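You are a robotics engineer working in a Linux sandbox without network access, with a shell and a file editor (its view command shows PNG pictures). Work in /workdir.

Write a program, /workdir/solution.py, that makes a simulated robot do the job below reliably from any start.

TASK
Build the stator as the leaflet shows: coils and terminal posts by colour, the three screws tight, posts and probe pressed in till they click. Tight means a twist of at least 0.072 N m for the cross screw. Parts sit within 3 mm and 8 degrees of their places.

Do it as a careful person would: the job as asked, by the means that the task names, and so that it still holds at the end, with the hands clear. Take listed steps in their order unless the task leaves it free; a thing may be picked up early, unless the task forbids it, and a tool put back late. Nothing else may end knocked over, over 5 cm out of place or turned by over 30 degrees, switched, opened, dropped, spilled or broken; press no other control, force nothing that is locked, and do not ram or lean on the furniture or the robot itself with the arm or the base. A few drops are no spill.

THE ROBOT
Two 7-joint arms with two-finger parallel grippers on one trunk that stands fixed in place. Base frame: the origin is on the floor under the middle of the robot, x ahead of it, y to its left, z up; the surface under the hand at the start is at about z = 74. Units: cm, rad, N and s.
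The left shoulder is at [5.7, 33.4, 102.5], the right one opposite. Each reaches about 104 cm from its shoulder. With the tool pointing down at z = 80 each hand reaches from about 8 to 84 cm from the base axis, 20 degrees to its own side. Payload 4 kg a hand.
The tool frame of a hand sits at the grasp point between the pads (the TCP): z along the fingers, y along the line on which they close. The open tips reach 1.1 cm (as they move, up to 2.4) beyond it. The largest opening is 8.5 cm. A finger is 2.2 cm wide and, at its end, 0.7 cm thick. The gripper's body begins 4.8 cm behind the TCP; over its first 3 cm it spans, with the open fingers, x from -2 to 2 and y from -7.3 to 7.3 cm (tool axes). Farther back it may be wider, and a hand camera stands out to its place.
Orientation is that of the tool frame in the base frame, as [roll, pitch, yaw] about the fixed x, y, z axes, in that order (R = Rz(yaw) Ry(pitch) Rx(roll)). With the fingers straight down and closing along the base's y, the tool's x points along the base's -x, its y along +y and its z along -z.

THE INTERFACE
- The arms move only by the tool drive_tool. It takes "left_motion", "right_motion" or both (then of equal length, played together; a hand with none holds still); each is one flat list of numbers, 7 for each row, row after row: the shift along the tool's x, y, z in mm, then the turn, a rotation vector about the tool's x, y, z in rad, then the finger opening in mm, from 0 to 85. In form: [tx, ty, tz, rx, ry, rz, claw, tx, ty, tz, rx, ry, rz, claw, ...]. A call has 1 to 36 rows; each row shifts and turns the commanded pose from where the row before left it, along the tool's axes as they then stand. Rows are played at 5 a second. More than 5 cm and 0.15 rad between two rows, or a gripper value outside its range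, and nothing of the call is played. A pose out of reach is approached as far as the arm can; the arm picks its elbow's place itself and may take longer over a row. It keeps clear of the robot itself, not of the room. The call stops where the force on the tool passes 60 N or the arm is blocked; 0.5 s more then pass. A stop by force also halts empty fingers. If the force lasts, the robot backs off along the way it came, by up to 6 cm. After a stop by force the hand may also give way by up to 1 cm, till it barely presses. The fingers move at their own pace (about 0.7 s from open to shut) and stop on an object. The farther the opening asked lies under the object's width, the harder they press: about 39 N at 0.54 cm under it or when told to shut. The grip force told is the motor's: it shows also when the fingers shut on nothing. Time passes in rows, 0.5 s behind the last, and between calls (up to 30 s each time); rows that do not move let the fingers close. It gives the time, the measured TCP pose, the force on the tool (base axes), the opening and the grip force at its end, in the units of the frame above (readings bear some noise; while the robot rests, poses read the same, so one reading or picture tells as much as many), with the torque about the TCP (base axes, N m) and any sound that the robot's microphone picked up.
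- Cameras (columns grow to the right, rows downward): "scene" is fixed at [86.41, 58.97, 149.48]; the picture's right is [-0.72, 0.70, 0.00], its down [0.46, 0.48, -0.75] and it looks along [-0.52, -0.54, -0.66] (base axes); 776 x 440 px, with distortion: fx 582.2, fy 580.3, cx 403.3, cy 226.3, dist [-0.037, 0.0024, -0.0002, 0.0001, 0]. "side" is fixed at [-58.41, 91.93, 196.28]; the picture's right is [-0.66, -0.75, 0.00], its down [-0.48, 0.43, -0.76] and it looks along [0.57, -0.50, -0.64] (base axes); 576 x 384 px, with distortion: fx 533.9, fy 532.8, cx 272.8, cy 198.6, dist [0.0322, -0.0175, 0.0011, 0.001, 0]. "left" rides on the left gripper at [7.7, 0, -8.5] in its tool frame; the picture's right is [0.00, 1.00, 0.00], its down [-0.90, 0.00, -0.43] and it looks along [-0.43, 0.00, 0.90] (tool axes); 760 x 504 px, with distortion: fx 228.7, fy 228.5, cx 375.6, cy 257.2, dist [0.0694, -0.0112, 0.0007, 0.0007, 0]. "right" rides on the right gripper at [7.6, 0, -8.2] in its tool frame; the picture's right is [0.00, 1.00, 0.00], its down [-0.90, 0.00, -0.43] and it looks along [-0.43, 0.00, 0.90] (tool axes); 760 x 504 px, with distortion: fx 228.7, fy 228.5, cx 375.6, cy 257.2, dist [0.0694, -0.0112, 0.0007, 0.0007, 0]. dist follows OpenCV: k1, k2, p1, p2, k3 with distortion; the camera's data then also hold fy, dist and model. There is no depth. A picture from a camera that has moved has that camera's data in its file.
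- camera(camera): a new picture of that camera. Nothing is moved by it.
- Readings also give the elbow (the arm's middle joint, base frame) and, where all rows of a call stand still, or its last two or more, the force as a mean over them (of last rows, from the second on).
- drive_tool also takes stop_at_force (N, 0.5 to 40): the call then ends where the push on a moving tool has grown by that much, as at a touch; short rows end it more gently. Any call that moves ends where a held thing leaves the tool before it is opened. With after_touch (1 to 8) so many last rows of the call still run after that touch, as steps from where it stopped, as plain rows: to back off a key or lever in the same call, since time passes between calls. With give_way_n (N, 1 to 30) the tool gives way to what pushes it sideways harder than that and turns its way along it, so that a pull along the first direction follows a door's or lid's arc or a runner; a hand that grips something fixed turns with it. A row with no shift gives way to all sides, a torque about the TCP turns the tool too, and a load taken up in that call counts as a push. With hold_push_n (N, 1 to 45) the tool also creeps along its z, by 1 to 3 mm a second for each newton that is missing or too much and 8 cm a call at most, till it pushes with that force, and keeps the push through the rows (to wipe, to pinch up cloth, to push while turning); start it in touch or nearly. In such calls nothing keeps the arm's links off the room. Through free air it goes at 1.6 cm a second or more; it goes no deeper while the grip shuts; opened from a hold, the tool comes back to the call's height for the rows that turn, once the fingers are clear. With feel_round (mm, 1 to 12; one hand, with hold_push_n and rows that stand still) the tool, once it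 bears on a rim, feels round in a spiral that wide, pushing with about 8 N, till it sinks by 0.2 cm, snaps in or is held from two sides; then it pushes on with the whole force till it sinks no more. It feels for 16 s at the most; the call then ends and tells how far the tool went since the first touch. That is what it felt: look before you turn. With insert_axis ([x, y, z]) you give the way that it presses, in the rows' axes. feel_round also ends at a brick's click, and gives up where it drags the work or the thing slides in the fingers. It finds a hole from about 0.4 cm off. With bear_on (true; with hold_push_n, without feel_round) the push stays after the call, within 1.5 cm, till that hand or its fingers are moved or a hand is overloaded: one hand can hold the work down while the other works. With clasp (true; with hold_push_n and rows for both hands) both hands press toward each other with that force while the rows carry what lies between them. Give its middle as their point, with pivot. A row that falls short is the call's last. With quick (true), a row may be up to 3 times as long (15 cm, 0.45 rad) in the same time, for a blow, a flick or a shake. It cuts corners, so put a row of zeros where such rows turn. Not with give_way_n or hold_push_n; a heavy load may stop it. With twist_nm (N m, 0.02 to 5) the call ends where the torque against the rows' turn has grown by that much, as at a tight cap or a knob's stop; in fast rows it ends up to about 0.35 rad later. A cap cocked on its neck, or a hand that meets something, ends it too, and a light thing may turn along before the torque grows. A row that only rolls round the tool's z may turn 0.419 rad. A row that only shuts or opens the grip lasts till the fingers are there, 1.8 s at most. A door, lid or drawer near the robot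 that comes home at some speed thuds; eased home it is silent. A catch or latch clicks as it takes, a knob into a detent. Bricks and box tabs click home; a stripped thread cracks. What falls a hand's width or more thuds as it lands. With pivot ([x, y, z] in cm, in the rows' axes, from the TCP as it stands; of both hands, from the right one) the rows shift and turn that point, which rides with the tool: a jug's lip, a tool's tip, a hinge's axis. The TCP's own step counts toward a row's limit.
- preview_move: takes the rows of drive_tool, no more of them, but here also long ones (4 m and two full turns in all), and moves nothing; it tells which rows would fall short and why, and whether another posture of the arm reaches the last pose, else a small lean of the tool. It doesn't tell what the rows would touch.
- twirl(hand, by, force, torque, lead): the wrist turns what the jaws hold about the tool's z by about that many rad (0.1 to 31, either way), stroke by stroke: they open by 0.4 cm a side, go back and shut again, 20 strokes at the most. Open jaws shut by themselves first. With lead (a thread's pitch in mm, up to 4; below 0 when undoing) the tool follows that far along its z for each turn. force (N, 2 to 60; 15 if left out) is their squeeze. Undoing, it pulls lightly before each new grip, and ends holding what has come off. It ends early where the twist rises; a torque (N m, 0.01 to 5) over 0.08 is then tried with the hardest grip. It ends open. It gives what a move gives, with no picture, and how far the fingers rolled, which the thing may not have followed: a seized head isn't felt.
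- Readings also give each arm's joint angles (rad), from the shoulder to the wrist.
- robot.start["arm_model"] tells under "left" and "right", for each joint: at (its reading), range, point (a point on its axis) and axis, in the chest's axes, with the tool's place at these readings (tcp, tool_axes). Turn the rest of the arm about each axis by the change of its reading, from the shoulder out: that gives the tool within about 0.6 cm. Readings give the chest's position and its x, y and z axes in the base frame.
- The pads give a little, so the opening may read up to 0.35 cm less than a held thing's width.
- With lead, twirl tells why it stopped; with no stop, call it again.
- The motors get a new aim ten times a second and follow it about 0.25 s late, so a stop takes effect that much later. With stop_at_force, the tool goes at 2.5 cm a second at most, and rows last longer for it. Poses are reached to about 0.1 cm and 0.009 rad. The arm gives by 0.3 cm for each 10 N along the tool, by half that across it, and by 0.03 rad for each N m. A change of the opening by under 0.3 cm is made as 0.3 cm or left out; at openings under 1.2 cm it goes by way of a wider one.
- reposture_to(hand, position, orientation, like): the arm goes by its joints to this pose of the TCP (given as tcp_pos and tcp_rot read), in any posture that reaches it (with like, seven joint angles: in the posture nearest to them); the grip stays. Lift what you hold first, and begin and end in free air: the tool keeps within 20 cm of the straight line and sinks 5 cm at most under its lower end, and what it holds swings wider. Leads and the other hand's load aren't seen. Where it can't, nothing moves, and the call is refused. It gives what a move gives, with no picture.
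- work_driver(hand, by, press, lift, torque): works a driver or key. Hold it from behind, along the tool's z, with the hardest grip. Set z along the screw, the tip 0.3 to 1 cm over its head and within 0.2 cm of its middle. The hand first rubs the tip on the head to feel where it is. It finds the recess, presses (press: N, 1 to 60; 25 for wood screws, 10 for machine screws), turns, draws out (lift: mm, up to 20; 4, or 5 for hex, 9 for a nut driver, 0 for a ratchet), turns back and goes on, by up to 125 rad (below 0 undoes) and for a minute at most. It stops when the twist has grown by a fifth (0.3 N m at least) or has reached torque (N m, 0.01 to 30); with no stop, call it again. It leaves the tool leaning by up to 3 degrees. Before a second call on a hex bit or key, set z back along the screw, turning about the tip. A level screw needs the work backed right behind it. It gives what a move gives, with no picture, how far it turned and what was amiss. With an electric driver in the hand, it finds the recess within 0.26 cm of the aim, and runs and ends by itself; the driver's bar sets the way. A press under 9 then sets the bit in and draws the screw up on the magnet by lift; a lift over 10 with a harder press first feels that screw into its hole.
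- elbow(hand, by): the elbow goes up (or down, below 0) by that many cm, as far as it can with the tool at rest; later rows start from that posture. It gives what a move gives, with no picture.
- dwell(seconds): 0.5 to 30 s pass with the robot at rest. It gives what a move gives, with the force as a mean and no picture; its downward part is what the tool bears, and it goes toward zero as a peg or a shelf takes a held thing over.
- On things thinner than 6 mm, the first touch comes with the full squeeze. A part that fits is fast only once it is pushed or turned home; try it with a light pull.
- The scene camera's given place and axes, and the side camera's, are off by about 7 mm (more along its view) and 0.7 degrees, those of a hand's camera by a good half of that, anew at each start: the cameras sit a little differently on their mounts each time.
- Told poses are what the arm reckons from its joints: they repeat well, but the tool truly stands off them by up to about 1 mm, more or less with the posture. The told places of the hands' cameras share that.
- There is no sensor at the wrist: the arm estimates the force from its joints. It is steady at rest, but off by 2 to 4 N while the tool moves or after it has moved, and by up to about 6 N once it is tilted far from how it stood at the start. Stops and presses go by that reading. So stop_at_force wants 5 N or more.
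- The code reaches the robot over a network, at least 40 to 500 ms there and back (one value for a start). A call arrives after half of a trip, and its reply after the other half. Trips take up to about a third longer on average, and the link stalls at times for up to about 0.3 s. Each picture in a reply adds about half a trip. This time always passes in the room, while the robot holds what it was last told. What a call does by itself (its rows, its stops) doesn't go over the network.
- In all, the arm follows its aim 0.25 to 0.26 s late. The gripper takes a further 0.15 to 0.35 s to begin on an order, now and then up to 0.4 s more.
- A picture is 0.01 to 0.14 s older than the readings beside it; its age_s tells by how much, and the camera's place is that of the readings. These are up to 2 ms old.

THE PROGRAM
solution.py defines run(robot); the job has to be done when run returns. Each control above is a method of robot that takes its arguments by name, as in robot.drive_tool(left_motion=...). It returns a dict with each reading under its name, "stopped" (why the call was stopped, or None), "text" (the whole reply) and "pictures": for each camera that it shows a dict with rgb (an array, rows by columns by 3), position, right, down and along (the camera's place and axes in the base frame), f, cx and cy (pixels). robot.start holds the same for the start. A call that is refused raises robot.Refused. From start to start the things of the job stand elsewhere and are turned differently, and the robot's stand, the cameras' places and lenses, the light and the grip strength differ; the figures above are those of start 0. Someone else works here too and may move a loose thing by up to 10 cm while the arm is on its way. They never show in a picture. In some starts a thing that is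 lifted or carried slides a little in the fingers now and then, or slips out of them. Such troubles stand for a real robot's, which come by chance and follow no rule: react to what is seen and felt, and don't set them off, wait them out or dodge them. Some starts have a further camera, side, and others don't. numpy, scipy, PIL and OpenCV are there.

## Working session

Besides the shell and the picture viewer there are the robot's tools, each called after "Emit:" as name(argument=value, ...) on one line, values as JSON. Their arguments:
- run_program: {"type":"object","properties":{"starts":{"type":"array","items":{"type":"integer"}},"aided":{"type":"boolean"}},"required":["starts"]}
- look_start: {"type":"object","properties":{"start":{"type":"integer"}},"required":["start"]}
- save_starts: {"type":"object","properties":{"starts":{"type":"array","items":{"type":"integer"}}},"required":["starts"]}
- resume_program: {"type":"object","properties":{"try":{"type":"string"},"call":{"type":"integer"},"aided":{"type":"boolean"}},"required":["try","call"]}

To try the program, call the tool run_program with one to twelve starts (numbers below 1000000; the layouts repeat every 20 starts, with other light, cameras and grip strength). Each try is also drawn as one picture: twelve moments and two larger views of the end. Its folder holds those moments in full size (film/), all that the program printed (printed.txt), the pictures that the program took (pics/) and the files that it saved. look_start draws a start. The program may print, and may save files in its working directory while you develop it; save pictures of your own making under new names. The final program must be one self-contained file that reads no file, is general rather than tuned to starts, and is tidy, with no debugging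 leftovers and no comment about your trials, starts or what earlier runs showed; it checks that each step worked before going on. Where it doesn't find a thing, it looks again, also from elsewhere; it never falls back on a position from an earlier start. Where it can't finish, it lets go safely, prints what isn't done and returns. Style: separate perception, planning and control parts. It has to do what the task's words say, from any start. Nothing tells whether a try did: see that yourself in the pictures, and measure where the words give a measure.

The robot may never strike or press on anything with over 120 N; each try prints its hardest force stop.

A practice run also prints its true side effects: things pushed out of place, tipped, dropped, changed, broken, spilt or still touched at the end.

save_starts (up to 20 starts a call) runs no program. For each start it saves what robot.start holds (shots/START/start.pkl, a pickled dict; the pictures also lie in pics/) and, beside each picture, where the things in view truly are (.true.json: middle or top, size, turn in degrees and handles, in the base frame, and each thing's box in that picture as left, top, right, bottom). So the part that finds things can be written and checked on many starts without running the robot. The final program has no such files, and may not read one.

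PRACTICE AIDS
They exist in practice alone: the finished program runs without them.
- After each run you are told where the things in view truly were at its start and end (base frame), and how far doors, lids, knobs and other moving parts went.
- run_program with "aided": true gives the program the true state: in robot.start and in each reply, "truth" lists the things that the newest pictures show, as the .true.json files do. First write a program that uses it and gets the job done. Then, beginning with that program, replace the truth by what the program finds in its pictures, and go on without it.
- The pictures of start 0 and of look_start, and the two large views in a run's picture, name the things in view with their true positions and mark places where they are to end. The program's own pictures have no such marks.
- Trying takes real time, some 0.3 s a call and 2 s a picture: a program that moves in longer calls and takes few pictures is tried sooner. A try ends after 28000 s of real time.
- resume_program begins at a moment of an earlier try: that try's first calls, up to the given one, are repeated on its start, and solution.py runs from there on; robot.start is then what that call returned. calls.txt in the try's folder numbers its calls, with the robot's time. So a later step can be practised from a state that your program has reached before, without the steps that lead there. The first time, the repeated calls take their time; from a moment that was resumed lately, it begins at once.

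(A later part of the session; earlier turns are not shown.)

```bash
cd /workdir; cat src/10_common.py src/20_views.py
```

```text
"""Builds the stator of the leaflet: six coils, the ring, three screws, three posts and the probe.

Units are cm, rad, N and s. Poses are 4 x 4 matrices, in the base frame unless said otherwise.
The file has five parts: geometry, perception, planning, control and the job.
"""
import copy
import heapq
import itertools
import re
import warnings
from dataclasses import dataclass

import cv2
import numpy as np
from scipy.spatial.transform import Rotation

# ======================================================================================
# Geometry: poses, and the shapes of the hand and the parts
# ======================================================================================

UP = np.array([0.0, 0.0, 1.0])
DOWN = np.diag([-1.0, 1.0, -1.0])
rad = np.radians


def frame(axes=np.eye(3), origin=(0, 0, 0)):
    pose = np.eye(4)
    pose[:3, :3] = axes
    pose[:3, 3] = origin
    return pose


def shift(x=0.0, y=0.0, z=0.0):
    return frame(origin=(x, y, z))


def turn(x=0.0, y=0.0, z=0.0):
    return frame(cv2.Rodrigues(np.array([x, y, z], float))[0])


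def step(six):
    """The pose of a shift and a rotation vector."""
    return shift(*six[:3]) @ turn(*six[3:])


def upright(x, y, z, yaw=0.0):
    return shift(x, y, z) @ turn(z=yaw)


def raised(pose, height):
    return shift(z=height) @ pose


def about(pivot, motion):
    """A motion carried out around a point."""
    return shift(*pivot) @ motion @ shift(*-np.asarray(pivot))


def leaned(pose, pivot, toward, angle):
    """The pose tipped about a pivot, so that what is above the pivot comes nearer to a point."""
    return about(pivot, turn(*(angle * unit(np.cross(UP, toward - pivot))))) @ pose


def along(axis, origin, hint=UP):
    """A frame with its z along the axis and its x as near to the hint as can be."""
    z = unit(axis)
    if abs(z @ unit(hint)) > 0.999:
        hint = np.roll(hint, 1)
    y = unit(np.cross(z, hint))
    return frame(np.c_[np.cross(y, z), y, z], origin)


def inverse(pose):
    return frame(pose[:3, :3].T, -pose[:3, :3].T @ pose[:3, 3])


def apply(pose, points):
    return np.asarray(points, float) @ pose[:3, :3].T + pose[:3, 3]


def unit(vectors):
    vectors = np.asarray(vectors, float)
    return vectors / np.maximum(np.linalg.norm(vectors, axis=-1, keepdims=True), 1e-9)


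def polar(radius, angle, z=0.0):
    return np.stack(np.broadcast_arrays(radius * np.cos(angle), radius * np.sin(angle), z), -1)


def wrap(angle):
    return (angle + np.pi) % (2 * np.pi) - np.pi


def yaw_of(pose):
    return np.arctan2(pose[1, 0], pose[0, 0])


def distance(a, b):
    """Level distance between points."""
    return np.linalg.norm(np.asarray(a, float)[..., :2] - np.asarray(b, float)[..., :2], axis=-1)


def angle_between(a, b):
    return np.arccos(np.clip(unit(a) @ unit(b), -1, 1))


def rotation_between(a, b):
    """The rotation vector from pose a to pose b, in the axes of a."""
    return Rotation.from_matrix(a[:3, :3].T @ b[:3, :3]).as_rotvec()


def apart(a, b):
    """Distance and angle between two poses."""
    return np.linalg.norm(a[:3, 3] - b[:3, 3]), np.linalg.norm(rotation_between(a, b))


def between(a, b, count):
    """Evenly spaced poses after a, up to b."""
    rotation = rotation_between(a, b)
    return [shift(*(t * (b[:3, 3] - a[:3, 3]))) @ a @ turn(*(t * rotation))
            for t in np.arange(1, count + 1) / count]


def solid(outline, low, high):
    """The planes (normal, offset) of an upright prism over a convex anticlockwise outline."""
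    outline = np.asarray(outline, float)[:, :2]
    sides = np.roll(outline, -1, 0) - outline
    normals = unit(np.c_[sides[:, 1], -sides[:, 0], np.zeros(len(sides))])
    return np.c_[np.r_[normals, [-UP, UP]], np.r_[(normals[:, :2] * outline).sum(1), -low, high]]


def box(low, high):
    return solid([high[:2], (low[0], high[1]), low[:2], (high[0], low[1])], low[2], high[2])


def drum(centre, radius, low, high):
    return solid(centre + polar(1.02 * radius, np.arange(12) * np.pi / 6), low, high)


def placed(pose, solids):
    turned = [planes[:, :3] @ pose[:3, :3].T for planes in solids]
    return [np.c_[normals, planes[:, 3] + normals @ pose[:3, 3]] for normals, planes in zip(turned, solids)]


def room_from(solids, points):
    """About how far each point lies outside the nearest solid."""
    room = np.full(np.shape(points)[:-1], np.inf)
    for planes in solids:
        room = np.minimum(room, (points @ planes[:, :3].T - planes[:, 3]).max(-1))
    return room


def crosses(solids, eye, points, slack=0.0):
    """Which lines from the eye to the points pass through a solid."""
    ways = np.asarray(points, float) - eye
    crossed = np.zeros(ways.shape[:-1], bool)
    for planes in solids:
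        rates = ways @ planes[:, :3].T
        times = (planes[:, 3] + slack - planes[:, :3] @ eye) / np.where(np.abs(rates) < 1e-9, 1e-9, rates)
        entering = rates <= -1e-9
        crossed |= np.where(entering, times, 0).max(-1) < np.where(entering, 1, times).min(-1).clip(max=1)
    return crossed


PAD_HALF_WIDTH, PAD_THICKNESS, PAD_LENGTH, WIDEST = 1.1, 0.72, 3.75, 8.5


def fingertip(gap):
    """How far the tips reach beyond the TCP at an opening."""
    return 2.42 + 0.869 * (np.sqrt(5.715 ** 2 - (gap / 2 - 0.364) ** 2) - 5.703)


# The housing's frame lies on the bench under the stator's axis, with the probe's pillar on x.
# Seated coils share that axis; the seated ring shares the frame, lifted onto the pillars.
PLATE_HALF, PLATE_TOP, RIM_TOP, PILLAR_TOP = 7.3, 1.2, 3.86, 6.5
POCKETS = {"red": rad([0, 180]), "yellow": rad([60, 240]), "blue": rad([120, 300])}
EARS, EAR_CIRCLE = rad([35, 145, 270]), 6.1
SOCKETS = {"blue": rad(90), "red": rad(210), "yellow": rad(330)}
SOCKET_CIRCLE, SOCKET_TOP = 4.4, 1.87
PROBE_HOLE = np.array([6.3, 0.0, 5.45])
RING_INNER, RING_OUTER, RING_TOP = 3.51, 5.21, 0.8
COIL_INNER, COIL_OUTER, COIL_TOP, PIN_CIRCLE, PIN_TOP = 2.04, 4.63, 5.17, 4.3, 6.2
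COIL_MIDDLE = np.array([3.3, 0.0, 3.0])
COIL_WIDTH, COIL_GRIP, COIL_SEAT = 2.77, 2.85, 1.3
RACK_LENGTH, RACK_WIDTH, RACK_TOP, RACK_FLOOR = 24.7, 3.4, 1.3, 0.4
RACK_HOLES = np.array([(3.6 * k, 0, RACK_TOP) for k in range(-3, 4)])
LEAFLET_WIDTH, LEAFLET_FOOT, LEAFLET_TOP = 42.0, np.array([-9.6, 0, 0]), np.array([5.4, 0, 26.5])
BENCH, BENCH_COLOUR = 74.0, (0.81, 1.0, 0.86)


@dataclass(frozen=True)
class Peg:
    """A turned part. Its frame has the origin at the tip and z towards the head.

    A section is (from, to, radius, material). Waist is where a hand grips it crosswise, and neck is
    how far the fingertips reach down when a hand takes it by the head. It lies tilted by lean.
    """
    name: str
    sections: tuple
    waist: float
    neck: float
    lean: float = 0.0

    @property
    def length(self):
        return self.sections[-1][1]

    @property
    def radius(self):
        return max(section[2] for section in self.sections)

    @property
    def shoulder(self):
        return self.sections[0][1]

    @property
    def middle(self):
        return np.array([0.0, 0.0, self.length / 2])

    def width(self, first, last):
        """The greatest diameter between two heights."""
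        return 2 * max(radius for low, high, radius, _ in self.sections if low < last and high > first)


SCREW = Peg("screw", ((0, 1.6, 0.21, "steel"), (1.6, 2.0, 0.43, "steel")), -0.08, 1.5, rad(9))
PROBE = Peg("probe", ((0, 2.4, 0.28, "steel"), (2.4, 3.0, 0.7, "steel"), (3.0, 5.4, 0.62, "green")), 1.05, 4.4)
POSTS = {colour: Peg(colour + " post", ((0, 0.9, 0.25, "brass"), (0.9, 2.5, 0.7, colour),
                                        (2.5, 2.75, 0.45, "brass"), (2.75, 3.4, 0.25, "brass")), -0.33, 1.35)
         for colour in SOCKETS}
DRIVER = Peg("screwdriver", ((0, 1.7, 0.27, "dark"), (1.7, 10.2, 0.27, "steel"), (10.2, 12.7, 1.28, "yellow"),
                             (12.7, 18.85, 1.58, "dark"), (18.85, 20.4, 1.64, "yellow")), 13.0, 15.3)


class Setback(Exception):
    """A step didn't work; it may be tried again."""


class Dropped(Setback):
    """A thing has left the fingers."""


# ======================================================================================
# Perception: pictures, coarse search by colour, fine fit to edges
# ======================================================================================

CONTRASTS = {"red": (1, -0.7, -0.3), "yellow": (0.6, 0.4, -1), "brass": (0.6, 0.4, -1),
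             "blue": (-0.7, -0.3, 1), "green": (-0.7, 1, -0.3), "copper": (1, -0.2, -0.6),
             "pale": (0.35, 0.35, 0.35), "dark": (-0.35, -0.35, -0.35), "grey": (0.6, -1.3, 0.6),
             "steel": (0, 0, 0)}


def ramp(values, zero, one):
    return np.clip((values - zero) / (one - zero), 0, 1)


def hand_solids(gap):
    """The parts of a hand that hide things from a camera, in the tool frame."""
    tip, half = fingertip(gap), gap / 2
    finger = [((-1.1, half + 0.03, tip - PAD_LENGTH), (1.1, half + 0.67, tip - 0.35)),
              ((-0.7, half + 0.03, tip - 1), (0.7, half + 0.67, tip - 0.03)),
              ((-1.5, half + 0.1, tip - 6), (1.5, half + 2.3, tip - 3.3)),
              ((-2.0, half + 0.1, -9), (2.0, 7.4, tip - 4.9))]
    mirrored = [((a[0], -b[1], a[2]), (b[0], -a[1], b[2])) for a, b in finger]
    return [box(*corners) for corners in finger + mirrored + [((-3.8, -4.3, -16), (2.6, 4.3, -4.7))]]


class Mount:
    """Where a hand's camera sits on the tool as told, by how much that is off, and its white balance."""

    def __init__(self):
        self.readings, self.error, self.gains = [], np.zeros(6), np.ones(3, np.float32)

    def tool_for(self, camera, tool):
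        """The tool's pose by way of the camera's, which is told more finely."""
        self.readings.append(inverse(tool) @ camera)
        mean = np.mean(self.readings, 0)
        return camera @ inverse(frame(Rotation.from_matrix(mean[:3, :3]).as_matrix(), mean[:3, 3]))


class View:
    """A picture from a hand's camera, with the means to relate it to the room."""

    def __init__(self, picture, tool, gap, mount):
        axes = np.c_[picture["right"], picture["down"], picture["along"]]
        self.told = frame(Rotation.from_matrix(axes).as_matrix(), picture["position"])
        self.tool, self.gap, self.mount = mount.tool_for(self.told, tool), gap, mount
        self.screens = placed(self.tool, hand_solids(gap))
        self.rgb = np.asarray(picture["rgb"])
        self.size = np.array(self.rgb.shape[1::-1])
        self.focal = np.array([picture["f"], picture.get("fy", picture["f"])])
        self.centre = np.array([picture["cx"], picture["cy"]])
        self.distortion = np.array(picture.get("dist", np.zeros(5)), float)
        self.maps, self.mask = {}, None

    @property
    def image(self):
        if "image" not in self.maps:
            self.maps["image"] = brightened(self.rgb * self.mount.gains)
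        return self.maps["image"]

    @property
    def camera(self):
        return self.told @ step(self.mount.error)

    @property
    def eye(self):
        return self.camera[:3, 3]

    def pixels(self, local):
        """Where points given in the camera's frame show; far off if they don't."""
        depth = np.maximum(local[..., 2], 1e-3)
        x, y = local[..., 0] / depth, local[..., 1] / depth
        k1, k2, p1, p2, k3 = self.distortion
        squared = np.minimum(x * x + y * y, 4.0)
        scale = 1 + squared * (k1 + squared * (k2 + squared * k3))
        bent = np.stack([x * scale + 2 * p1 * x * y + p2 * (squared + 2 * x * x),
                         y * scale + 2 * p2 * x * y + p1 * (squared + 2 * y * y)], -1)
        return bent * self.focal + self.centre

    def project(self, points):
        return self.pixels(apply(inverse(self.camera), points))

    def rays(self, pixels):
        pixels = np.asarray(pixels, float)
        local = np.ones(pixels.shape[:-1] + (3,))
        local[..., :2] = (pixels - self.centre) / self.focal
        for _ in range(6):
            local[..., :2] += 0.85 * (pixels - self.pixels(local)) / self.focal
        return local @ self.camera[:3, :3].T

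    def on_plane(self, pixels, height):
        rays = self.rays(pixels)
        return self.eye + rays * ((height - self.eye[2]) / np.minimum(rays[..., 2], -1e-3))[..., None]

    def behind(self, solids):
        """The same view, with more things in the way."""
        view = copy.copy(self)
        view.screens, view.mask = self.screens + list(solids), None
        return view

    def sees(self, points, slack=0.0):
        """Which points lie in the picture with nothing in front of them."""
        pixels = self.project(points)
        return ((pixels > 3) & (pixels < self.size - 4)).all(-1) & ~crosses(self.screens, self.eye, points, slack)

    @property
    def clear(self):
        """Which pixels look past all that is in the way."""
        if self.mask is None:
            grid = np.stack(np.meshgrid(*(np.arange(1.5, n, 4) for n in self.size)), -1)
            hidden = crosses(self.screens, self.eye, self.eye + 90 * self.rays(grid), 0.08)
            self.mask = cv2.resize(1 - hidden.astype(np.uint8), tuple(self.size), interpolation=cv2.INTER_NEAREST)
        return self.mask

    def material(self, name):
        """How much each pixel looks like a material, from 0 to 255."""
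        if name not in self.maps:
            self.maps.update({key: (255 * values).astype(np.uint8)
                              for key, values in material_maps(self.image).items()})
        return self.maps[name]

    def shows(self, name, pixels):
        """How much some pixels look like a material, from 0 to 1; "not ..." is the opposite."""
        if name.startswith("not "):
            return 1 - self.shows(name[4:], pixels)
        return self.sample(self.material(name), pixels) / 255

    def sample(self, image, pixels, method=cv2.INTER_LINEAR):
        flat = np.clip(pixels, -10, 5000).astype(np.float32).reshape(-1, 2)
        padded = np.resize(flat, (-(-len(flat) // 256), 256, 2))
        values = cv2.remap(image, padded, None, method, borderMode=cv2.BORDER_REPLICATE)
        return values.reshape((-1,) + image.shape[2:])[:len(flat)].reshape(pixels.shape[:-1] + image.shape[2:])


def greenness(image):
    return 1 - (image[..., 0] + image[..., 2]) / (2 * image[..., 1] + 1)


def brightened(rgb):
    """The picture, smoothed, and made brighter if the bench looks dim."""
    image = cv2.GaussianBlur(rgb.astype(np.float32), (0, 0), 0.5)
    pixels = image[::6, ::6].reshape(-1, 3)
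    bench = pixels[(np.abs(greenness(pixels) - 0.2) < 0.1) & (pixels.argmax(1) == 1), 1]
    return image * float(np.clip(175 / np.median(bench), 1, 1.5)) if len(bench) > 500 else image


def material_maps(image):
    hue, saturation, value = cv2.split(cv2.cvtColor(image, cv2.COLOR_RGB2HSV))
    green = greenness(image)

    def hued(middle, half):
        return ramp(np.abs((hue - middle + 180) % 360 - 180), half + 8, half) * ramp(value, 35, 65)

    vivid = ramp(saturation, 0.25, 0.42)
    bench = (ramp(np.abs(hue - 135), 60, 45) * ramp(green, 0.06, 0.12) * ramp(green, 0.42, 0.34)
             * ramp(value, 50, 80))
    grey = ramp(saturation, 0.3, 0.18) * ramp(green, 0.12, 0.06)
    return {"red": hued(358, 10) * vivid, "yellow": hued(52, 9) * vivid, "blue": hued(214, 14) * vivid,
            "green": hued(130, 16) * ramp(green, 0.32, 0.42), "copper": hued(22, 11) * vivid,
            "brass": np.maximum(hued(48, 18) * ramp(saturation, 0.1, 0.25), 0.4 * grey), "bench": bench, "grey": grey,
            "pale": ramp(value, 160, 205) * grey, "dark": ramp(value, 150, 115) * (1 - bench),
            "steel": ramp(saturation, 0.3, 0.2) * ramp(green, 0.15, 0.08)}


@dataclass
class Pattern:
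    """Groups of points on a part with the material that shows there; a search starts at the anchors."""
    anchor: str
    anchors: np.ndarray
    marks: list
    yaws: int = 36

    @property
    def size(self):
        return max(np.abs(points[:, :2]).max() for _, points in self.marks)


def agreement(views, pattern, places, floor):
    """How well a pattern fits at each place (x, y, yaw) on a floor, from 0 to 1."""
    cos, sin = np.cos(places[:, 2:]), np.sin(places[:, 2:])
    logs = []
    for material, points in pattern.marks:
        x, y, z = np.transpose(points)
        spots = np.stack(np.broadcast_arrays(
            places[:, :1] + cos * x - sin * y, places[:, 1:2] + sin * x + cos * y, floor + z), -1)
        seen = matched = 0
        for view in views:
            pixels = view.project(spots)
            clear = 1.0 * view.sample(view.clear, pixels) * ((pixels > 0) & (pixels < view.size)).all(-1)
            seen, matched = seen + clear, matched + clear * view.shows(material, pixels)
        values = (matched + 0.3 * np.maximum(1 - seen, 0)) / np.maximum(seen, 1)
        logs.append(np.log(0.04 + 0.96 * values.mean(1)))
    return np.exp(np.mean(logs, 0))


def climb(views, pattern, place, floor, stride=0.4):
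    """The best place near a given one, with its agreement."""
    moves = np.array(list(itertools.product((0, -1, 1), repeat=3)), float)
    moves[:, 2] /= pattern.size
    while True:
        places = place + stride * moves
        scores = agreement(views, pattern, places, floor)
        best = np.argmax(scores)
        if scores[best] > scores[0] + 1e-3:
            place = places[best]
        elif stride > 0.06:
            stride /= 2
        else:
            return scores[0], place


def search(view, pattern, floor, allowed, most=1):
    """The best places of a pattern in a view, as (agreement, pose), best first."""
    rows, columns = np.nonzero(view.material(pattern.anchor) * view.clear > 127)
    spots = view.on_plane(np.c_[columns, rows], floor + pattern.anchors[0, 2])
    spots = spots[allowed(spots)]
    if not len(spots):
        return []
    for cell in (0.35, 0.5, 0.7, 1.0, 1.4, 2.0, 2.8):
        _, groups, counts = np.unique(np.floor(spots[:, :2] / cell), axis=0, return_inverse=True,
                                      return_counts=True)
        if len(counts) * len(pattern.anchors) <= 350:
            break
    spots = np.c_[[np.bincount(groups.ravel(), spots[:, k]) / counts for k in (0, 1)]].T
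    yaws = np.arange(pattern.yaws) * 2 * np.pi / pattern.yaws
    places = np.concatenate([np.c_[spots - apply(turn(z=yaw), anchor)[:2], np.full(len(spots), yaw)]
                             for yaw in yaws for anchor in pattern.anchors])
    scores = agreement([view], pattern, places, floor)
    climbed = []
    for _ in range(4 + 3 * most):
        best = np.argmax(scores)
        if scores[best] < 0.15:
            break
        climbed.append(climb([view], pattern, places[best], floor))
        scores[(distance(places, places[best]) < pattern.size / 3)
               & (np.abs(wrap(places[:, 2] - places[best, 2])) < 0.6)] = 0
    found = []
    for score, (x, y, yaw) in sorted(climbed, key=lambda pair: -pair[0]):
        if all(distance((x, y), pose[:3, 3]) > 0.7 * pattern.size for _, pose in found):
            found.append((score, upright(x, y, floor, yaw)))
    return found[:most]


@dataclass
class Edges:
    """Points on edges. Seen along its tangent, each has its material on the left."""
    points: np.ndarray
    tangents: np.ndarray
    contrasts: np.ndarray

    def __getitem__(self, chosen):
        return Edges(self.points[chosen], self.tangents[chosen], self.contrasts[chosen])

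    def moved(self, pose):
        return Edges(apply(pose, self.points), self.tangents @ pose[:3, :3].T, self.contrasts)


def joined(edges):
    return Edges(*(np.concatenate([getattr(part, name) for part in edges])
                   for name in ("points", "tangents", "contrasts")))


def arc(material, centre, radius, count, first=0.0, last=2 * np.pi):
    angles = first + (np.arange(count) + 0.5) / count * (last - first)
    return Edges(centre + polar(radius, angles), polar(np.sign(last - first), angles + np.pi / 2),
                 np.tile(CONTRASTS[material], (count, 1)))


def line(material, first, last, count):
    first, last = np.asarray(first, float), np.asarray(last, float)
    return Edges(first + (np.arange(count)[:, None] + 0.5) / count * (last - first),
                 np.tile(unit(last - first), (count, 1)), np.tile(CONTRASTS[material], (count, 1)))


def find_edges(view, pixels, normals, contrasts, reach):
    """How far along each normal the likeliest edge lies, in pixels, and how sure that is."""
    offsets = np.arange(-reach - 1, reach + 1.01, 0.5)
    profiles = view.sample(view.image, pixels[:, None] + offsets[:, None] * normals[:, None], cv2.INTER_CUBIC)
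    drops = profiles[:, :-2] - profiles[:, 2:]
    response = np.where(contrasts.any(1)[:, None], (drops * contrasts[:, None]).sum(2),
                        0.6 * np.linalg.norm(drops, axis=2))
    middle, offsets = response[:, 1:-1], offsets[2:-2]
    peaks = np.maximum(middle, 0) * (middle >= response[:, :-2]) * (middle >= response[:, 2:])
    best = np.argmax(peaks * np.exp(-0.5 * (offsets / reach) ** 2), 1)
    rows = np.arange(len(best))
    before, at, after = (response[rows, best + k] for k in range(3))
    fraction = np.clip(0.5 * (before - after) / np.minimum(before - 2 * at + after, -1e-6), -1, 1)
    return offsets[best] + 0.5 * fraction, ramp(peaks[rows, best], 3, 16)


def refine(sightings, spreads, reaches, first=0.0):
    """Finds the numbers that lay outlines onto the edges in pictures.

    A sighting is (view, outline, placing, hidden): placing maps the numbers to the outline's pose in the
    camera's frame, and hidden says whether hands can hide it. Spreads tell how far from zero the numbers
    may be, and first where to begin. Gives the numbers, the share of edge points that then fit, and
    how sure each number is.
    """
    spreads = np.asarray(spreads, float)
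    free = np.flatnonzero(spreads)
    numbers, share, sureness = np.zeros(len(spreads)) + first, 0.0, spreads.copy()
    for reach in reaches:
        slopes, offsets, weights = [], [], []
        for view, outline, placing, hidden in sightings:
            pose = placing(numbers)
            edges = outline(inverse(pose)[:3, 3])
            if hidden:
                edges = edges[view.sees(apply(view.camera @ pose, edges.points), 0.04)]
            if not len(edges.points):
                continue
            pixels = view.pixels(apply(pose, edges.points))
            tangents = unit(view.pixels(apply(pose, edges.points + 0.01 * edges.tangents)) - pixels)
            normals = tangents[:, ::-1] * [-1, 1]
            nudged = [view.pixels(apply(placing(numbers + 1e-4 * np.eye(len(numbers))[k]), edges.points))
                      for k in free]
            slopes.append(((np.array(nudged) - pixels) * normals).sum(2).T / 1e-4)
            offset, weight = find_edges(view, pixels, normals, edges.contrasts, reach)
            offsets.append(offset)
            weights.append(weight)
        if sum(map(len, offsets)) < 6:
            return numbers, 0.0, spreads
        slopes, offsets, weights = map(np.concatenate, (slopes, offsets, weights))
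        prior, change = np.diag((0.7 / spreads[free]) ** 2), np.zeros(len(free))
        for scale in np.geomspace(reach, 0.15 + 0.15 * reach, 8):
            robust = weights / (1 + ((offsets - slopes @ change) / scale) ** 2)
            system = slopes.T @ (slopes * robust[:, None]) + prior
            change = np.linalg.solve(system, slopes.T @ (robust * offsets) - prior @ numbers[free])
        numbers[free] += change
        share = np.mean(weights * (np.abs(offsets - slopes @ change) < 0.9))
        sureness[free] = 0.7 * np.sqrt(np.diag(np.linalg.inv(system)))
    return numbers, share, sureness


@dataclass
class Fit:
    pose: np.ndarray
    share: float
    sureness: np.ndarray


def fit(views, outline, pose, spreads, reaches=(5, 3, 2, 1.5), pivot=None):
    """Moves a pose, along and about the pivot's axes, till its outline fits the views."""
    pivot = shift(*pose[:3, 3]) if pivot is None else pivot
    rest = inverse(pivot) @ pose
    sightings = [(view, outline, lambda six, lead=inverse(view.camera) @ pivot: lead @ step(six) @ rest, True)
                 for view in views]
    six, share, sureness = refine(sightings, spreads, reaches)
    return Fit(pivot @ step(six) @ rest, share, sureness)
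```

```bash
cd /workdir; cat src/22_shapes.py src/24_scene.py
```

```text
# An outline gives the edges of a thing, in its own frame, as they show from an eye in that frame.

def faces_eye(edges, eye):
    """For the edges of a top face: whether the wall below them can be seen."""
    return (np.cross(edges.tangents, UP) * (eye - edges.points)).sum(1) > 0


def silhouette(edges, eye, depth):
    """A top face's edges, moved to the wall's foot where the wall shows."""
    return Edges(edges.points - depth * faces_eye(edges, eye)[:, None] * UP, edges.tangents, edges.contrasts)


def lit_top(edges, eye):
    """A coloured top face's edges; against its own wall it stands out only by being brighter."""
    return Edges(edges.points, edges.tangents,
                 np.where(faces_eye(edges, eye)[:, None], CONTRASTS["pale"], edges.contrasts))


def sector(material, inner, outer, height, first, last, count):
    return joined([arc(material, height * UP, outer, count, first, last),
                   arc(material, height * UP, inner, count, last, first),
                   line(material, polar(inner, first, height), polar(outer, first, height), 3),
                   line(material, polar(outer, last, height), polar(inner, last, height), 3)])


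def plate_outline(eye):
    """What shows of the housing at every stage."""
    edges = [arc("pale", PROBE_HOLE, 0.8, 16), arc("dark", PROBE_HOLE, 0.3, 8)]
    for quarter in range(4):
        ends = apply(turn(z=quarter * np.pi / 2), [[PLATE_HALF, -5, PLATE_TOP], [PLATE_HALF, 5, PLATE_TOP]])
        edges.append(silhouette(line("grey", *ends, 8), eye, PLATE_TOP))
    return joined(edges)


def housing_outline(eye):
    edges = [plate_outline(eye), arc("pale", 2.56 * UP, 1.8, 24)]
    for centre in polar(EAR_CIRCLE, EARS, PILLAR_TOP):
        edges += [arc("pale", centre, 0.7, 20), arc("dark", centre, 0.26, 10)]
    for colour, angles in POCKETS.items():
        for angle in angles:
            edges += [sector(colour, 4.67, 5.31, RIM_TOP, angle - rad(11.9), angle + rad(11.9), 3),
                      arc("pale", RIM_TOP * UP, 5.31, 6, angle + rad(14), angle + rad(46)),
                      arc("pale", RIM_TOP * UP, 4.67, 6, angle + rad(46), angle + rad(14))]
    return joined(edges)


def ring_outline(eye):
    top = RING_TOP * UP
    walls = [arc("dark", top, RING_INNER, 30, 2 * np.pi, 0)]
    edges = []
    for angle in EARS:
        walls += [arc("dark", top, RING_OUTER, 5, angle + rad(a), angle + rad(a + 22)) for a in (16, 76)]
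        walls.append(arc("dark", polar(EAR_CIRCLE, angle, RING_TOP), 0.8, 10, angle - 1.4, angle + 1.4))
    for colour, angle in SOCKETS.items():
        centre = polar(SOCKET_CIRCLE, angle, SOCKET_TOP)
        edges += [lit_top(arc(colour, centre, 0.755, 18), eye), arc("dark", centre, 0.267, 10)]
    for centre in polar(PIN_CIRCLE, np.arange(6) * np.pi / 3, RING_TOP + 0.02):
        edges.append(arc("copper", centre, 0.52, 12))
    return joined(edges + [silhouette(joined(walls), eye, RING_TOP)])


def coil_outline(colour):
    edges = joined([sector(colour, 3.89, COIL_OUTER, COIL_TOP, -rad(26.6), rad(26.6), 14),
                    sector(colour, COIL_INNER, 2.35, 4.95, -rad(24.5), rad(24.5), 8)])
    return lambda eye: lit_top(edges, eye)


def peg_outline(peg):
    def outline(eye):
        sight = unit(peg.middle - eye)
        side = unit(np.cross(sight, UP))
        lengthwise = np.cross(side, sight)
        parts = []
        for index, (first, last, radius, material) in enumerate(peg.sections):
            count = int(2 + 6 * (last - first))
            across = np.arctan2(side[1], side[0])
            sense = np.sign(np.cross(UP, side) @ lengthwise) * np.pi
            edges = joined([line(material, radius * side + first * UP, radius * side + last * UP, count),
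                            line(material, last * UP - radius * side, first * UP - radius * side, count),
                            arc(material, last * UP, radius, int(3 + 10 * radius), across, across + sense),
                            arc(material, first * UP, radius, int(3 + 10 * radius), across + sense,
                                across + 2 * sense)])
            keep = np.ones(len(edges.points), bool)
            for other, (low, high, wide, stuff) in enumerate(peg.sections):
                if other != index and ((other - index) * sight[2] < 0 or stuff == material):
                    half = np.sqrt(np.maximum(wide ** 2 - (edges.points @ side) ** 2, 0))
                    place, bulge = edges.points @ lengthwise, half * abs(sight[2]) + 0.03
                    keep &= ~((half > 0.05) & (place > low * lengthwise[2] - bulge)
                              & (place < high * lengthwise[2] + bulge))
            parts.append(edges[keep])
        return joined(parts)
    return outline


def driver_outline(eye):
    """The driver's edges, but for where it is pointed or rounded."""
    edges = peg_outline(DRIVER)(eye)
    heights = edges.points[:, 2]
    return edges[~np.any([(low < heights) & (heights < high)
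                          for low, high in ((-1, 0.5), (10.1, 11), (12.75, 14.8), (19.5, 21))], 0)]


def bit_outline(eye):
    """The end of the driver's shaft, which looks dark from the hand that holds it."""
    radius, toward = DRIVER.sections[0][2], np.arctan2(eye[1], eye[0])
    side = polar(radius, toward + np.pi / 2)
    return joined([line("dark", side + 0.6 * UP, side + 5 * UP, 12), line("dark", 5 * UP - side, 0.6 * UP - side, 12),
                   arc("dark", 0.5 * UP, radius, 8, toward - 0.8, toward + 0.8)])


def rack_outline(eye):
    corners = np.array([(1, 1, 0), (-1, 1, 0), (-1, -1, 0), (1, -1, 0)]) * [RACK_LENGTH / 2, RACK_WIDTH / 2, 0]
    corners[:, 2] = RACK_TOP
    sides = [line("pale", corners[k], corners[k + 1], 16) for k in (0, 2)]
    return joined(sides + [arc("dark", hole, 0.22, 8) for hole in RACK_HOLES])


def leaflet_outline(eye):
    corners = on_leaflet((0, 0.5), (1, -1))[[2, 0, 1, 3]]
    return joined([line("grey", corners[k], corners[k + 1], count) for k, count in enumerate((8, 20, 8))])


def pads_outline(gap):
    tip, half = fingertip(gap), gap / 2 + 0.03
    corners = [((1.1, half + 0.12, tip - 0.373), (1.1, half + 0.55, tip - 0.373), 4),
               ((1.1, half + 0.637, tip - 0.6), (1.1, half + 0.637, tip - 1.15), 5),
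               ((-0.6, half, tip), (0.6, half, tip), 6),
               ((-1.11, half, tip - 3.5), (-1.11, half, tip - 0.8), 14)]
    mirror = np.array([1, -1, 1])
    edges = joined([line("dark", last, first, count) for first, last, count in corners]
                   + [line("dark", mirror * first, mirror * last, count) for first, last, count in corners])
    return lambda eye: edges


def grid(xs, ys, z):
    return np.array([(x, y, z) for x in xs for y in ys], float)


def circle(radius, count, z):
    return polar(radius, np.arange(count) * 2 * np.pi / count, z)


def around(centres, radius, count=4):
    return (np.reshape(centres, (-1, 1, 3)) + circle(radius, count, 0)).reshape(-1, 3)


def housing_pattern(empty):
    tops = np.r_[polar(EAR_CIRCLE, EARS, PILLAR_TOP), [PROBE_HOLE]]
    marks = [("pale", around(top, 0.48)) for top in tops]
    marks += [("grey", polar(8.4, rad([45, 135, 315]), PLATE_TOP)), ("not pale", around(tops, 1.1))]
    if not empty:
        return Pattern("pale", tops[:3], marks + [("not pale", tops), ("not bench", circle(6.6, 12, 1.2))], 90)
    for colour, angles in POCKETS.items():
        marks += [(colour, polar(5.0, angle + rad([-6, 0, 6]), RIM_TOP)) for angle in angles]
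    return Pattern("blue", polar(5.0, POCKETS["blue"], RIM_TOP), marks, 72)


def ring_pattern():
    marks = [(colour, around(polar(SOCKET_CIRCLE, angle, SOCKET_TOP), 0.5)) for colour, angle in SOCKETS.items()]
    marks += [("dark", polar(PIN_CIRCLE, rad([30, 150, 270]), RING_TOP)),
              ("dark", polar(5.6, EARS, RING_TOP)),
              ("copper", around(circle(PIN_CIRCLE, 6, RING_TOP), 0.38))]
    return Pattern("blue", polar(SOCKET_CIRCLE, SOCKETS["blue"], SOCKET_TOP)[None], marks, 72)


def coil_pattern(colour):
    fan = rad(np.linspace(-22, 22, 5))
    beside = np.r_[polar(4.3, rad([-38, 38]), COIL_TOP), polar(2.2, rad([-50, 50]), 4.95),
                   polar(5.6, fan[::2], COIL_TOP), polar(1.0, fan[2:3], 4.95)]
    marks = [(colour, polar(4.26, fan[:2], COIL_TOP)), (colour, polar(4.26, fan[3:], COIL_TOP)),
             (colour, polar(2.2, fan, 4.95)), ("not " + colour, beside),
             ("copper", polar(3.1, fan[1:4], 4.7)), ("not bench", polar(3.3, 0, np.array([1.0, 2.5, 4.0])))]
    return Pattern(colour, polar(4.26, 0, COIL_TOP)[None], marks)


def lying(peg):
    """A lying peg's pose in a frame on the bench below its middle, with x towards its head."""
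    height = peg.radius - np.sin(peg.lean) * (peg.shoulder - peg.length / 2)
    return shift(z=height) @ turn(y=np.pi / 2 - peg.lean) @ shift(z=-peg.length / 2)


def peg_pattern(peg):
    marks, beside = [], []
    for first, last, radius, material in peg.sections:
        lengths = first + (last - first) * np.array([0.2, 0.5, 0.8])
        marks.append((material, [(0, y * radius, z) for z in lengths for y in (-0.5, 0, 0.5)]))
        beside += [(0, y * (radius + 0.35), lengths[1]) for y in (-1, 1)]
    main = max(peg.sections, key=lambda section: (section[1] - section[0]) * section[2])[3]
    marks += [("bench", beside), ("bench", [(0, 0, -0.55), (0, 0, peg.length + 0.7)]), ("not " + main, beside)]
    marks = [(material, apply(lying(peg), points)) for material, points in marks]
    anchor = next(points.mean(0) for material, points in marks if material == main)
    return Pattern(main, anchor[None], marks, 24)


def driver_pattern():
    def strip(heights, sides):
        return apply(lying(DRIVER), [(0, y, z) for z in heights for y in sides])

    marks = [("yellow", strip((10.9, 11.9), (-0.7, 0, 0.7))), ("dark", strip((13.9, 15.8, 17.8), (-0.9, 0, 0.9))),
             ("yellow", strip((19.8,), (-0.9, 0, 0.9))), ("bench", strip((1, 4, 7), (-1.0, 1.0))),
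             ("not dark", strip((11.4, 16), (-2.6, 2.6))), ("not bench", strip((0.9, 3, 5.5, 8), (0,)))]
    return Pattern("yellow", marks[0][1].mean(0)[None], marks, 60)


def rack_pattern():
    lengths = np.linspace(-1, 1, 9) * (RACK_LENGTH / 2 - 0.6)
    marks = [("pale", grid(half, (-1.1, 1.1), RACK_TOP)) for half in (lengths[:2], lengths[2:7], lengths[7:])]
    marks += [("bench", grid(lengths, (y,), 0.6)) for y in (-2.9, 2.9)]
    marks += [("not pale", grid((x,), (-1, 0, 1), 0.6)) for x in (-14.6, 14.6)]
    return Pattern("pale", np.array([[0, 0, RACK_TOP]]), marks, 60)


def on_leaflet(ups, sides):
    """Points on the leaflet's face: a share of the way up, and a share of the way to either side."""
    return np.array([LEAFLET_FOOT + up * (LEAFLET_TOP - LEAFLET_FOOT) + [0, side * LEAFLET_WIDTH / 2, 0]
                     for up in ups for side in sides])


def leaflet_pattern():
    across = np.linspace(-0.9, 0.9, 7)
    marks = [("pale", on_leaflet((0.04,), across)), ("bench", on_leaflet((0,), across) - [1.3, 0, 0])]
    for side in (-1, 1):
        marks += [("pale", on_leaflet((0.05, 0.2, 0.4), (0.94 * side,))),
                  ("bench", on_leaflet((0.02, 0.06), (1.08 * side,)))]
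    return Pattern("pale", marks[0][1], marks)


@dataclass(eq=False)
class Kind:
    """A sort of thing: how many there are, how it looks and what room it takes, in its own frame.

    Rest is its pose in the frame of its pattern, which lies on the bench. Balls cover it when carried.
    """
    name: str
    count: int
    pattern: Pattern
    outline: object
    solids: list
    balls: np.ndarray = None
    middle: tuple = (0, 0, 0)
    rest: np.ndarray = None
    peg: Peg = None


def coil_kind(colour):
    fan = rad(np.linspace(-27, 27, 4))
    outline = np.r_[polar(COIL_OUTER + 0.05, fan), polar(COIL_INNER, fan[[3, 0]])]
    return Kind(colour + " coil", 2, coil_pattern(colour), coil_outline(colour),
                [solid(outline, 0, COIL_TOP), drum(polar(PIN_CIRCLE, 0), 0.15, 0, PIN_TOP)],
                np.array([(3.4, y, z, 1.5) for y in (-0.8, 0.8) for z in (1.2, 4.0)]), COIL_MIDDLE, np.eye(4))


def ring_kind():
    solids = [drum(0, RING_OUTER, 0, RING_TOP)] + [drum(ear, 0.8, 0, RING_TOP) for ear in polar(EAR_CIRCLE, EARS)]
    solids += [drum(polar(SOCKET_CIRCLE, angle), 0.76, 0, SOCKET_TOP) for angle in SOCKETS.values()]
    return Kind("ring", 1, ring_pattern(), ring_outline, solids,
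                np.c_[circle(5.8, 12, 0.9), np.full(12, 1.1)], rest=np.eye(4))


def peg_kind(peg, count=1, pattern=None):
    balls = [(0, 0, z, radius) for low, high, radius, _ in peg.sections
             for z in np.linspace(low, high, int(high - low) // 2 + 3)[1:-1]]
    return Kind(peg.name, count, pattern or peg_pattern(peg), peg_outline(peg),
                [drum(0, radius, low, high) for low, high, radius, _ in peg.sections],
                np.array(balls), peg.middle, lying(peg), peg)


HOUSING = Kind("housing", 1, housing_pattern(True), housing_outline,
               [box((-PLATE_HALF, -PLATE_HALF, 0), (PLATE_HALF, PLATE_HALF, PLATE_TOP)), drum(0, 5.3, 0, RIM_TOP),
                drum(PROBE_HOLE, 0.8, 0, PROBE_HOLE[2])]
               + [drum(ear, 0.7, 0, PILLAR_TOP) for ear in polar(EAR_CIRCLE, EARS)], rest=np.eye(4))
RACK = Kind("rack", 1, rack_pattern(), rack_outline,
            [box((-RACK_LENGTH / 2, -RACK_WIDTH / 2, 0), (RACK_LENGTH / 2, RACK_WIDTH / 2, RACK_TOP)),
             box((-13.9, -RACK_WIDTH / 2, 0), (13.9, RACK_WIDTH / 2, 0.6))], rest=np.eye(4))
LEAFLET = Kind("leaflet", 1, leaflet_pattern(), leaflet_outline,
               placed(turn(x=np.pi / 2), [solid([(-9.9, 0), (9.9, 0), (5.9, 26.8), (5.2, 26.8)], -21.2, 21.2)]))
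COILS = {colour: coil_kind(colour) for colour in POCKETS}
RING = ring_kind()
SCREWS = peg_kind(SCREW, 3)
SCREWDRIVER = peg_kind(DRIVER, pattern=driver_pattern())
TERMINALS = {colour: peg_kind(peg) for colour, peg in POSTS.items()}
SENSOR = peg_kind(PROBE)
BIG_TO_SMALL = [HOUSING, RACK, RING, SCREWDRIVER, *COILS.values(), SENSOR, *TERMINALS.values(), SCREWS]


@dataclass(eq=False)
class Thing:
    """A thing that was seen: how well it matched, from how far, and in how many views."""
    kind: Kind
    pose: np.ndarray
    score: float = 1.0
    range: float = 0.0
    views: int = 1

    @property
    def middle(self):
        return apply(self.pose, self.kind.middle)

    @property
    def solids(self):
        return placed(self.pose, self.kind.solids)

    @property
    def stands(self):
        return self.pose[2, 2] > 0.8


def settled(views, kind, pose):
    """Fits a thing that rests on the bench to views. A thin shaft needs several beginnings."""
    pivot = shift(*apply(pose, kind.middle))
    poses = [pose]
    if kind is SCREWDRIVER:
        poses += [about(apply(pose, DRIVER.waist * UP), turn(z=yaw)) @ pose for yaw in rad([-4, -2, 2, 4])]
    return best_of(fit(views, kind.outline, first, [0.4, 0.4, 0.04, 0, 0, 0.12], pivot=pivot) for first in poses)


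def best_of(fits):
    return max(fits, key=lambda result: result.share)


def in_fingers(views, kind, tool, pose, play):
    """Fits a held part, given and found in the tool frame. It may have slid or tipped between the pads."""
    grip = tool @ shift(z=fingertip(views[0].gap) - 0.5)
    firm = fit(views, kind.outline, tool @ pose, play, (3, 2, 1.5), grip)
    if firm.share < 0.75:
        slid = best_of(fit(views, kind.outline, grip @ shift(x, 0, z) @ turn(y=tip) @ inverse(grip) @ tool @ pose,
                           [0.3, 0.04, 0.3, 0.015, 0.1, 0.015], (6, 4, 3, 2, 1.5), grip)
                       for x, z, tip in ((0, 0, 0), (0.4, 0, 0), (-0.4, 0, 0), (0, 0.5, 0), (0, 0, 0.15), (0, 0, -0.15)))
        if slid.share > firm.share + 0.12:
            firm = slid
    return Fit(inverse(tool) @ firm.pose, firm.share, firm.sureness)


def calibrate_colours(views):
    """Sets a camera's white balance so that the bench, which fills most of these views, looks as usual."""
    colours = []
    for view in views:
        spots = grid(np.arange(32, 75), view.eye[1] + np.arange(-30, 31), BENCH)
        colours.append(view.sample(view.rgb, view.project(spots[view.sees(spots, 0.5)])))
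    colours = np.concatenate(colours) + 1.0
    gains = np.array(BENCH_COLOUR) / np.median(colours / colours[:, 1:2], 0)
    views[0].mount.gains = np.clip(gains, 0.65, 1.5).astype(np.float32)
    for view in views:
        view.maps.clear()


def calibrate_by_pads(views):
    """Finds where a hand's camera sits from where the finger pads show."""
    sightings = [(view, pads_outline(view.gap), lambda six, v=view: inverse(v.told @ step(six)) @ v.tool, False)
                 for view in views]
    tries = [refine(sightings, [0.6, 0.6, 1.0, 0, 0, 0], (8, 5, 3, 2, 1.5), (x, y, z, 0, 0, 0))
             for x, y, z in itertools.product((0, -0.45, 0.45), (-0.25, 0.25), (0, -1, 1))]
    views[0].mount.error = max(tries, key=lambda result: result[1])[0]


def calibrate_by_housing(views, housing):
    """Finds how a hand's camera sits and where the housing is, from views at several yaws."""
    mount, sightings = views[0].mount, []
    for view in views:
        def seen(numbers, view=view):
            return inverse(view.told @ step(numbers[:6]))

        sightings += [(view, housing_outline, lambda n, seen=seen: seen(n) @ housing @ step(n[6:]), True),
                      (view, pads_outline(view.gap), lambda n, seen=seen, v=view: seen(n) @ v.tool, False)]
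    spreads = [0.6, 0.6, 1.0, 0.01, 0.01, 0.01, 0.5, 0.5, 0.5, 0.003, 0.003, 0.05]
    numbers, share, _ = refine(sightings, spreads, (6, 4, 3, 2, 2, 1.5, 1.5), np.r_[mount.error, np.zeros(6)])
    if share < 0.45:
        raise Setback("the housing doesn't look as it should")
    mount.error = numbers[:6]
    pose = housing @ step(numbers[6:])
    return upright(*pose[:3, 3], yaw_of(pose))


class Scene:
    """What is known of the bench: the loose things, and what has been fitted into the housing."""

    CELLS = np.stack(np.meshgrid(np.arange(10.0, 105), np.arange(-85.0, 86), indexing="ij"), -1)

    def __init__(self):
        self.bench = BENCH
        self.things, self.fitted, self.carried = [], [], []
        self.bare = np.zeros(self.CELLS.shape[:2], bool)

    def wanted(self, kind):
        """How many of a kind must still lie about."""
        return kind.count - sum(thing.kind is kind for thing in self.fitted + self.carried)

    def loose(self, kind):
        """The likeliest things of a kind, as many as are wanted at most."""
        things = [thing for thing in self.things if thing.kind is kind]
        return sorted(things, key=lambda thing: -thing.score - 0.04 * min(thing.views, 4))[:self.wanted(kind)]

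    def missing(self, kinds):
        return [kind for kind in kinds if len(self.loose(kind)) < self.wanted(kind)]

    @property
    def housing(self):
        return self.loose(HOUSING)[0]

    def seated(self):
        """The fitted parts, in the base frame."""
        return [Thing(part.kind, self.housing.pose @ part.pose) for part in self.fitted]

    def solids(self, without=None, kinds=(LEAFLET, *BIG_TO_SMALL)):
        """The room that things take; the fitted parts go with the housing."""
        things = [thing for kind in kinds for thing in self.loose(kind) if thing is not without]
        if any(thing.kind is HOUSING for thing in things):
            things += self.seated()
        return [planes for thing in things for planes in thing.solids]

    def unseen(self):
        """Room to keep out of: at first all of the bench, later either side, where other work may stand."""
        sides = self.CELLS[0, self.bare.sum(0) > 15, 1]
        top = self.bench + LEAFLET_TOP[2]
        if not len(sides):
            return [box((20, -200, 0), (200, 200, top))]
        return [box((20, -200, 0), (200, sides.min() - 12, top)), box((20, sides.max() + 12, 0), (200, 200, top))]

    def on_bench(self, spots, radius):
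        """The share of bare bench around each spot."""
        cells = np.round(np.asarray(spots)[..., None, :2] + circle(radius, 12, 0)[:, :2] - self.CELLS[0, 0])
        inside = ((cells >= 0) & (cells < self.bare.shape)).all(-1)
        cells = np.clip(cells, 0, np.array(self.bare.shape) - 1).astype(int)
        return (self.bare[cells[..., 0], cells[..., 1]] & inside).mean(-1)

    def free_spots(self, radius):
        """Places on the bench with bare room around them."""
        spots = self.CELLS[::2, ::2][self.bare[::2, ::2]]
        spots = np.c_[spots, np.full(len(spots), self.bench)]
        spots = spots[(self.on_bench(spots, radius + 1) > 0.8) & (self.on_bench(spots, radius / 2) > 0.8)]
        return spots[room_from(self.solids(), spots + 0.3 * UP) > radius]

    def note_bench(self, view):
        spots = np.concatenate([self.CELLS, np.full(self.bare.shape + (1,), self.bench)], -1)
        self.bare |= view.sees(spots, 0.3) & (view.shows("bench", view.project(spots)) > 0.6)

    def find_leaflet(self, views):
        places = np.array(list(itertools.product(np.arange(50, 112, 2.0), np.arange(-36, 37, 3.0),
                                                 rad(np.arange(-42, 43, 7.0)))))
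        scores = agreement(views, LEAFLET.pattern, places, self.bench)
        score, (x, y, yaw) = max((climb(views, LEAFLET.pattern, places[k], self.bench, 1.5)
                                  for k in np.argsort(-scores)[:6]), key=lambda pair: pair[0])
        if score > 0.5:
            pose = upright(x, y, self.bench, yaw)
            pose = fit(views, leaflet_outline, pose, [1, 1, 0, 0, 0, 0.05], (8, 5, 3, 2)).pose
            self.things = [thing for thing in self.things if thing.kind is not LEAFLET]
            self.things.append(Thing(LEAFLET, pose, score))

    def sight(self, view, kind, centre=None, within=np.inf):
        """The things of a kind that a view shows on the bench, but not on or behind bigger things."""
        bigger = BIG_TO_SMALL[:BIG_TO_SMALL.index(kind)] + [LEAFLET]
        if kind.peg is None or kind is SCREWDRIVER:
            bigger = [other for other in bigger if other is not RACK]
        others = self.solids(kinds=bigger) if kind is not HOUSING else []

        def allowed(spots):
            near = np.flatnonzero((distance(spots, view.eye) < 1.5 * (view.eye[2] - self.bench))
                                  & (distance(spots, spots if centre is None else centre) < within))
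            near = near[self.on_bench(spots[near], 2 + kind.pattern.size / 2) > 0.3]
            return near[~crosses(others, view.eye, spots[near], 0.5 if kind is SCREWS else 0.15)]

        things = []
        for match, pose in search(view, kind.pattern, self.bench, allowed, 2 * self.wanted(kind) + 1):
            if match > 0.28:
                fitted = settled([view], kind, pose @ kind.rest)
                things.append(Thing(kind, fitted.pose, (match + fitted.share) / 2))
        things = [thing for thing in things if thing.score > (0.7 if kind is SCREWS else 0.54)]
        if kind.peg and kind is not SCREWDRIVER:
            things += [thing for thing in self.in_rack(view, kind)
                       if centre is None or distance(thing.middle, centre) < within]
        for thing in things:
            thing.range = np.linalg.norm(thing.middle - view.eye)
        return things

    def in_rack(self, view, kind):
        """The pegs of a kind that stand in the rack. A screw shows by hiding its hole."""
        if not self.loose(RACK):
            return []
        holes = apply(self.loose(RACK)[0].pose, RACK_HOLES)
        ways = holes - view.eye
        seen = view.sees(holes, 0.5) & (np.linalg.norm(ways, axis=1) < np.minimum(50, -1.4 * ways[:, 2]))
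        if kind is SCREWS:
            seen &= ~crosses(self.solids(kinds=(SENSOR, *TERMINALS.values())), view.eye, holes, 0.4)
            grey = view.image.min(2)
            dots = view.sample(grey, view.project(holes[:, None] + grid(*[np.linspace(-0.2, 0.2, 5)] * 2, 0)))
            white = np.median(view.sample(grey, view.project(holes[:, None] + circle(1.1, 8, 0))), 1)
            depth = (1 - dots.min(1) / white) * np.linalg.norm(ways, axis=1)
            seen &= white > 140
            usual = np.percentile(depth[seen], 65) if seen.sum() >= 3 else 0
            scores = 0.9 - 0.55 * depth / usual if usual > 6 else np.zeros(len(holes))
        else:
            low, high, radius, colour = max(kind.peg.sections, key=lambda section: section[1] - section[0]
                                            if section[3] != "steel" else 0)
            body = np.concatenate([circle(0.8 * radius, 8, RACK_FLOOR - RACK_TOP + z)
                                   for z in np.linspace(low, high, 5)[1:-1]])
            share = {name: view.shows(name, view.project(holes[:, None] + body)).mean(1)
                     for name in (colour, "red", "blue")}
            scores = 0.9 * ramp(share[colour], 0, 0.3)
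            if colour == "yellow":
                scores *= ramp(share["red"] + share["blue"], 0.15, 0.05)
        return [Thing(kind, shift(*hole[:2], self.bench + RACK_FLOOR), score)
                for hole, score in zip(holes[seen], scores[seen]) if score > 0.55]

    def merge(self, new):
        """Adds a sighting; of two at one place, the nearer and better one counts."""
        for old in self.things:
            if old.kind is new.kind and distance(old.middle, new.middle) < 0.5 + 0.6 * new.kind.pattern.size:
                old.views += 1
                if new.score - 0.004 * new.range > old.score - 0.004 * old.range:
                    old.pose, old.score, old.range = new.pose, new.score, new.range
                return
        self.things.append(new)

    def take_in(self, views, kinds):
        """Looks for kinds of things in views."""
        for view in views:
            self.note_bench(view)
        for kind in (kind for kind in BIG_TO_SMALL if kind in kinds and self.wanted(kind)):
            for view in views:
                for thing in self.sight(view, kind):
                    self.merge(thing)
            if kind in (HOUSING, RACK):
                for thing in self.loose(kind):
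                    thing.pose = fit(views, kind.outline, thing.pose, [0.5, 0.5, 0, 0, 0, 0.05], (4, 3, 2)).pose

    def check(self, view, thing):
        """Finds a thing again in a close view; it may have been moved. Forgets it if it isn't there."""
        rivals = [other.middle for other in self.loose(thing.kind) if other is not thing]
        found = [new for new in self.sight(view, thing.kind, thing.middle, 15)
                 if all(distance(new.middle, rival) > 1.5 for rival in rivals)]
        if not found:
            self.things.remove(thing)
            return False
        best = max(found, key=lambda new: new.score - 0.01 * distance(new.middle, thing.middle))
        thing.pose, thing.score, thing.range, thing.views = best.pose, best.score, best.range, 4
        self.things = [other for other in self.things if other is thing or other.kind is not thing.kind
                       or distance(other.middle, thing.middle) > 1.5]
        return True

    def check_housing(self, view):
        """Corrects the housing's pose by a close view, and tells whether it showed as expected."""
        outline, hidden = self.stator()
        result = fit([view.behind(hidden)], outline, self.housing.pose, [0.3, 0.3, 0.06, 0, 0, 0.03])
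        if result.share > 0.45:
            self.housing.pose = result.pose
        return result.share > 0.45

    def stator(self):
        """The outline of the housing as far as it is built, and the solids that hide parts of it."""
        rings = [part.pose for part in self.fitted if part.kind is RING]
        hidden = [planes for part in self.seated() if part.kind is not RING for planes in part.solids]
        if not rings:
            return housing_outline, hidden
        return lambda eye: joined([plate_outline(eye), ring_outline(apply(inverse(rings[0]), eye)).moved(rings[0])]), hidden
```

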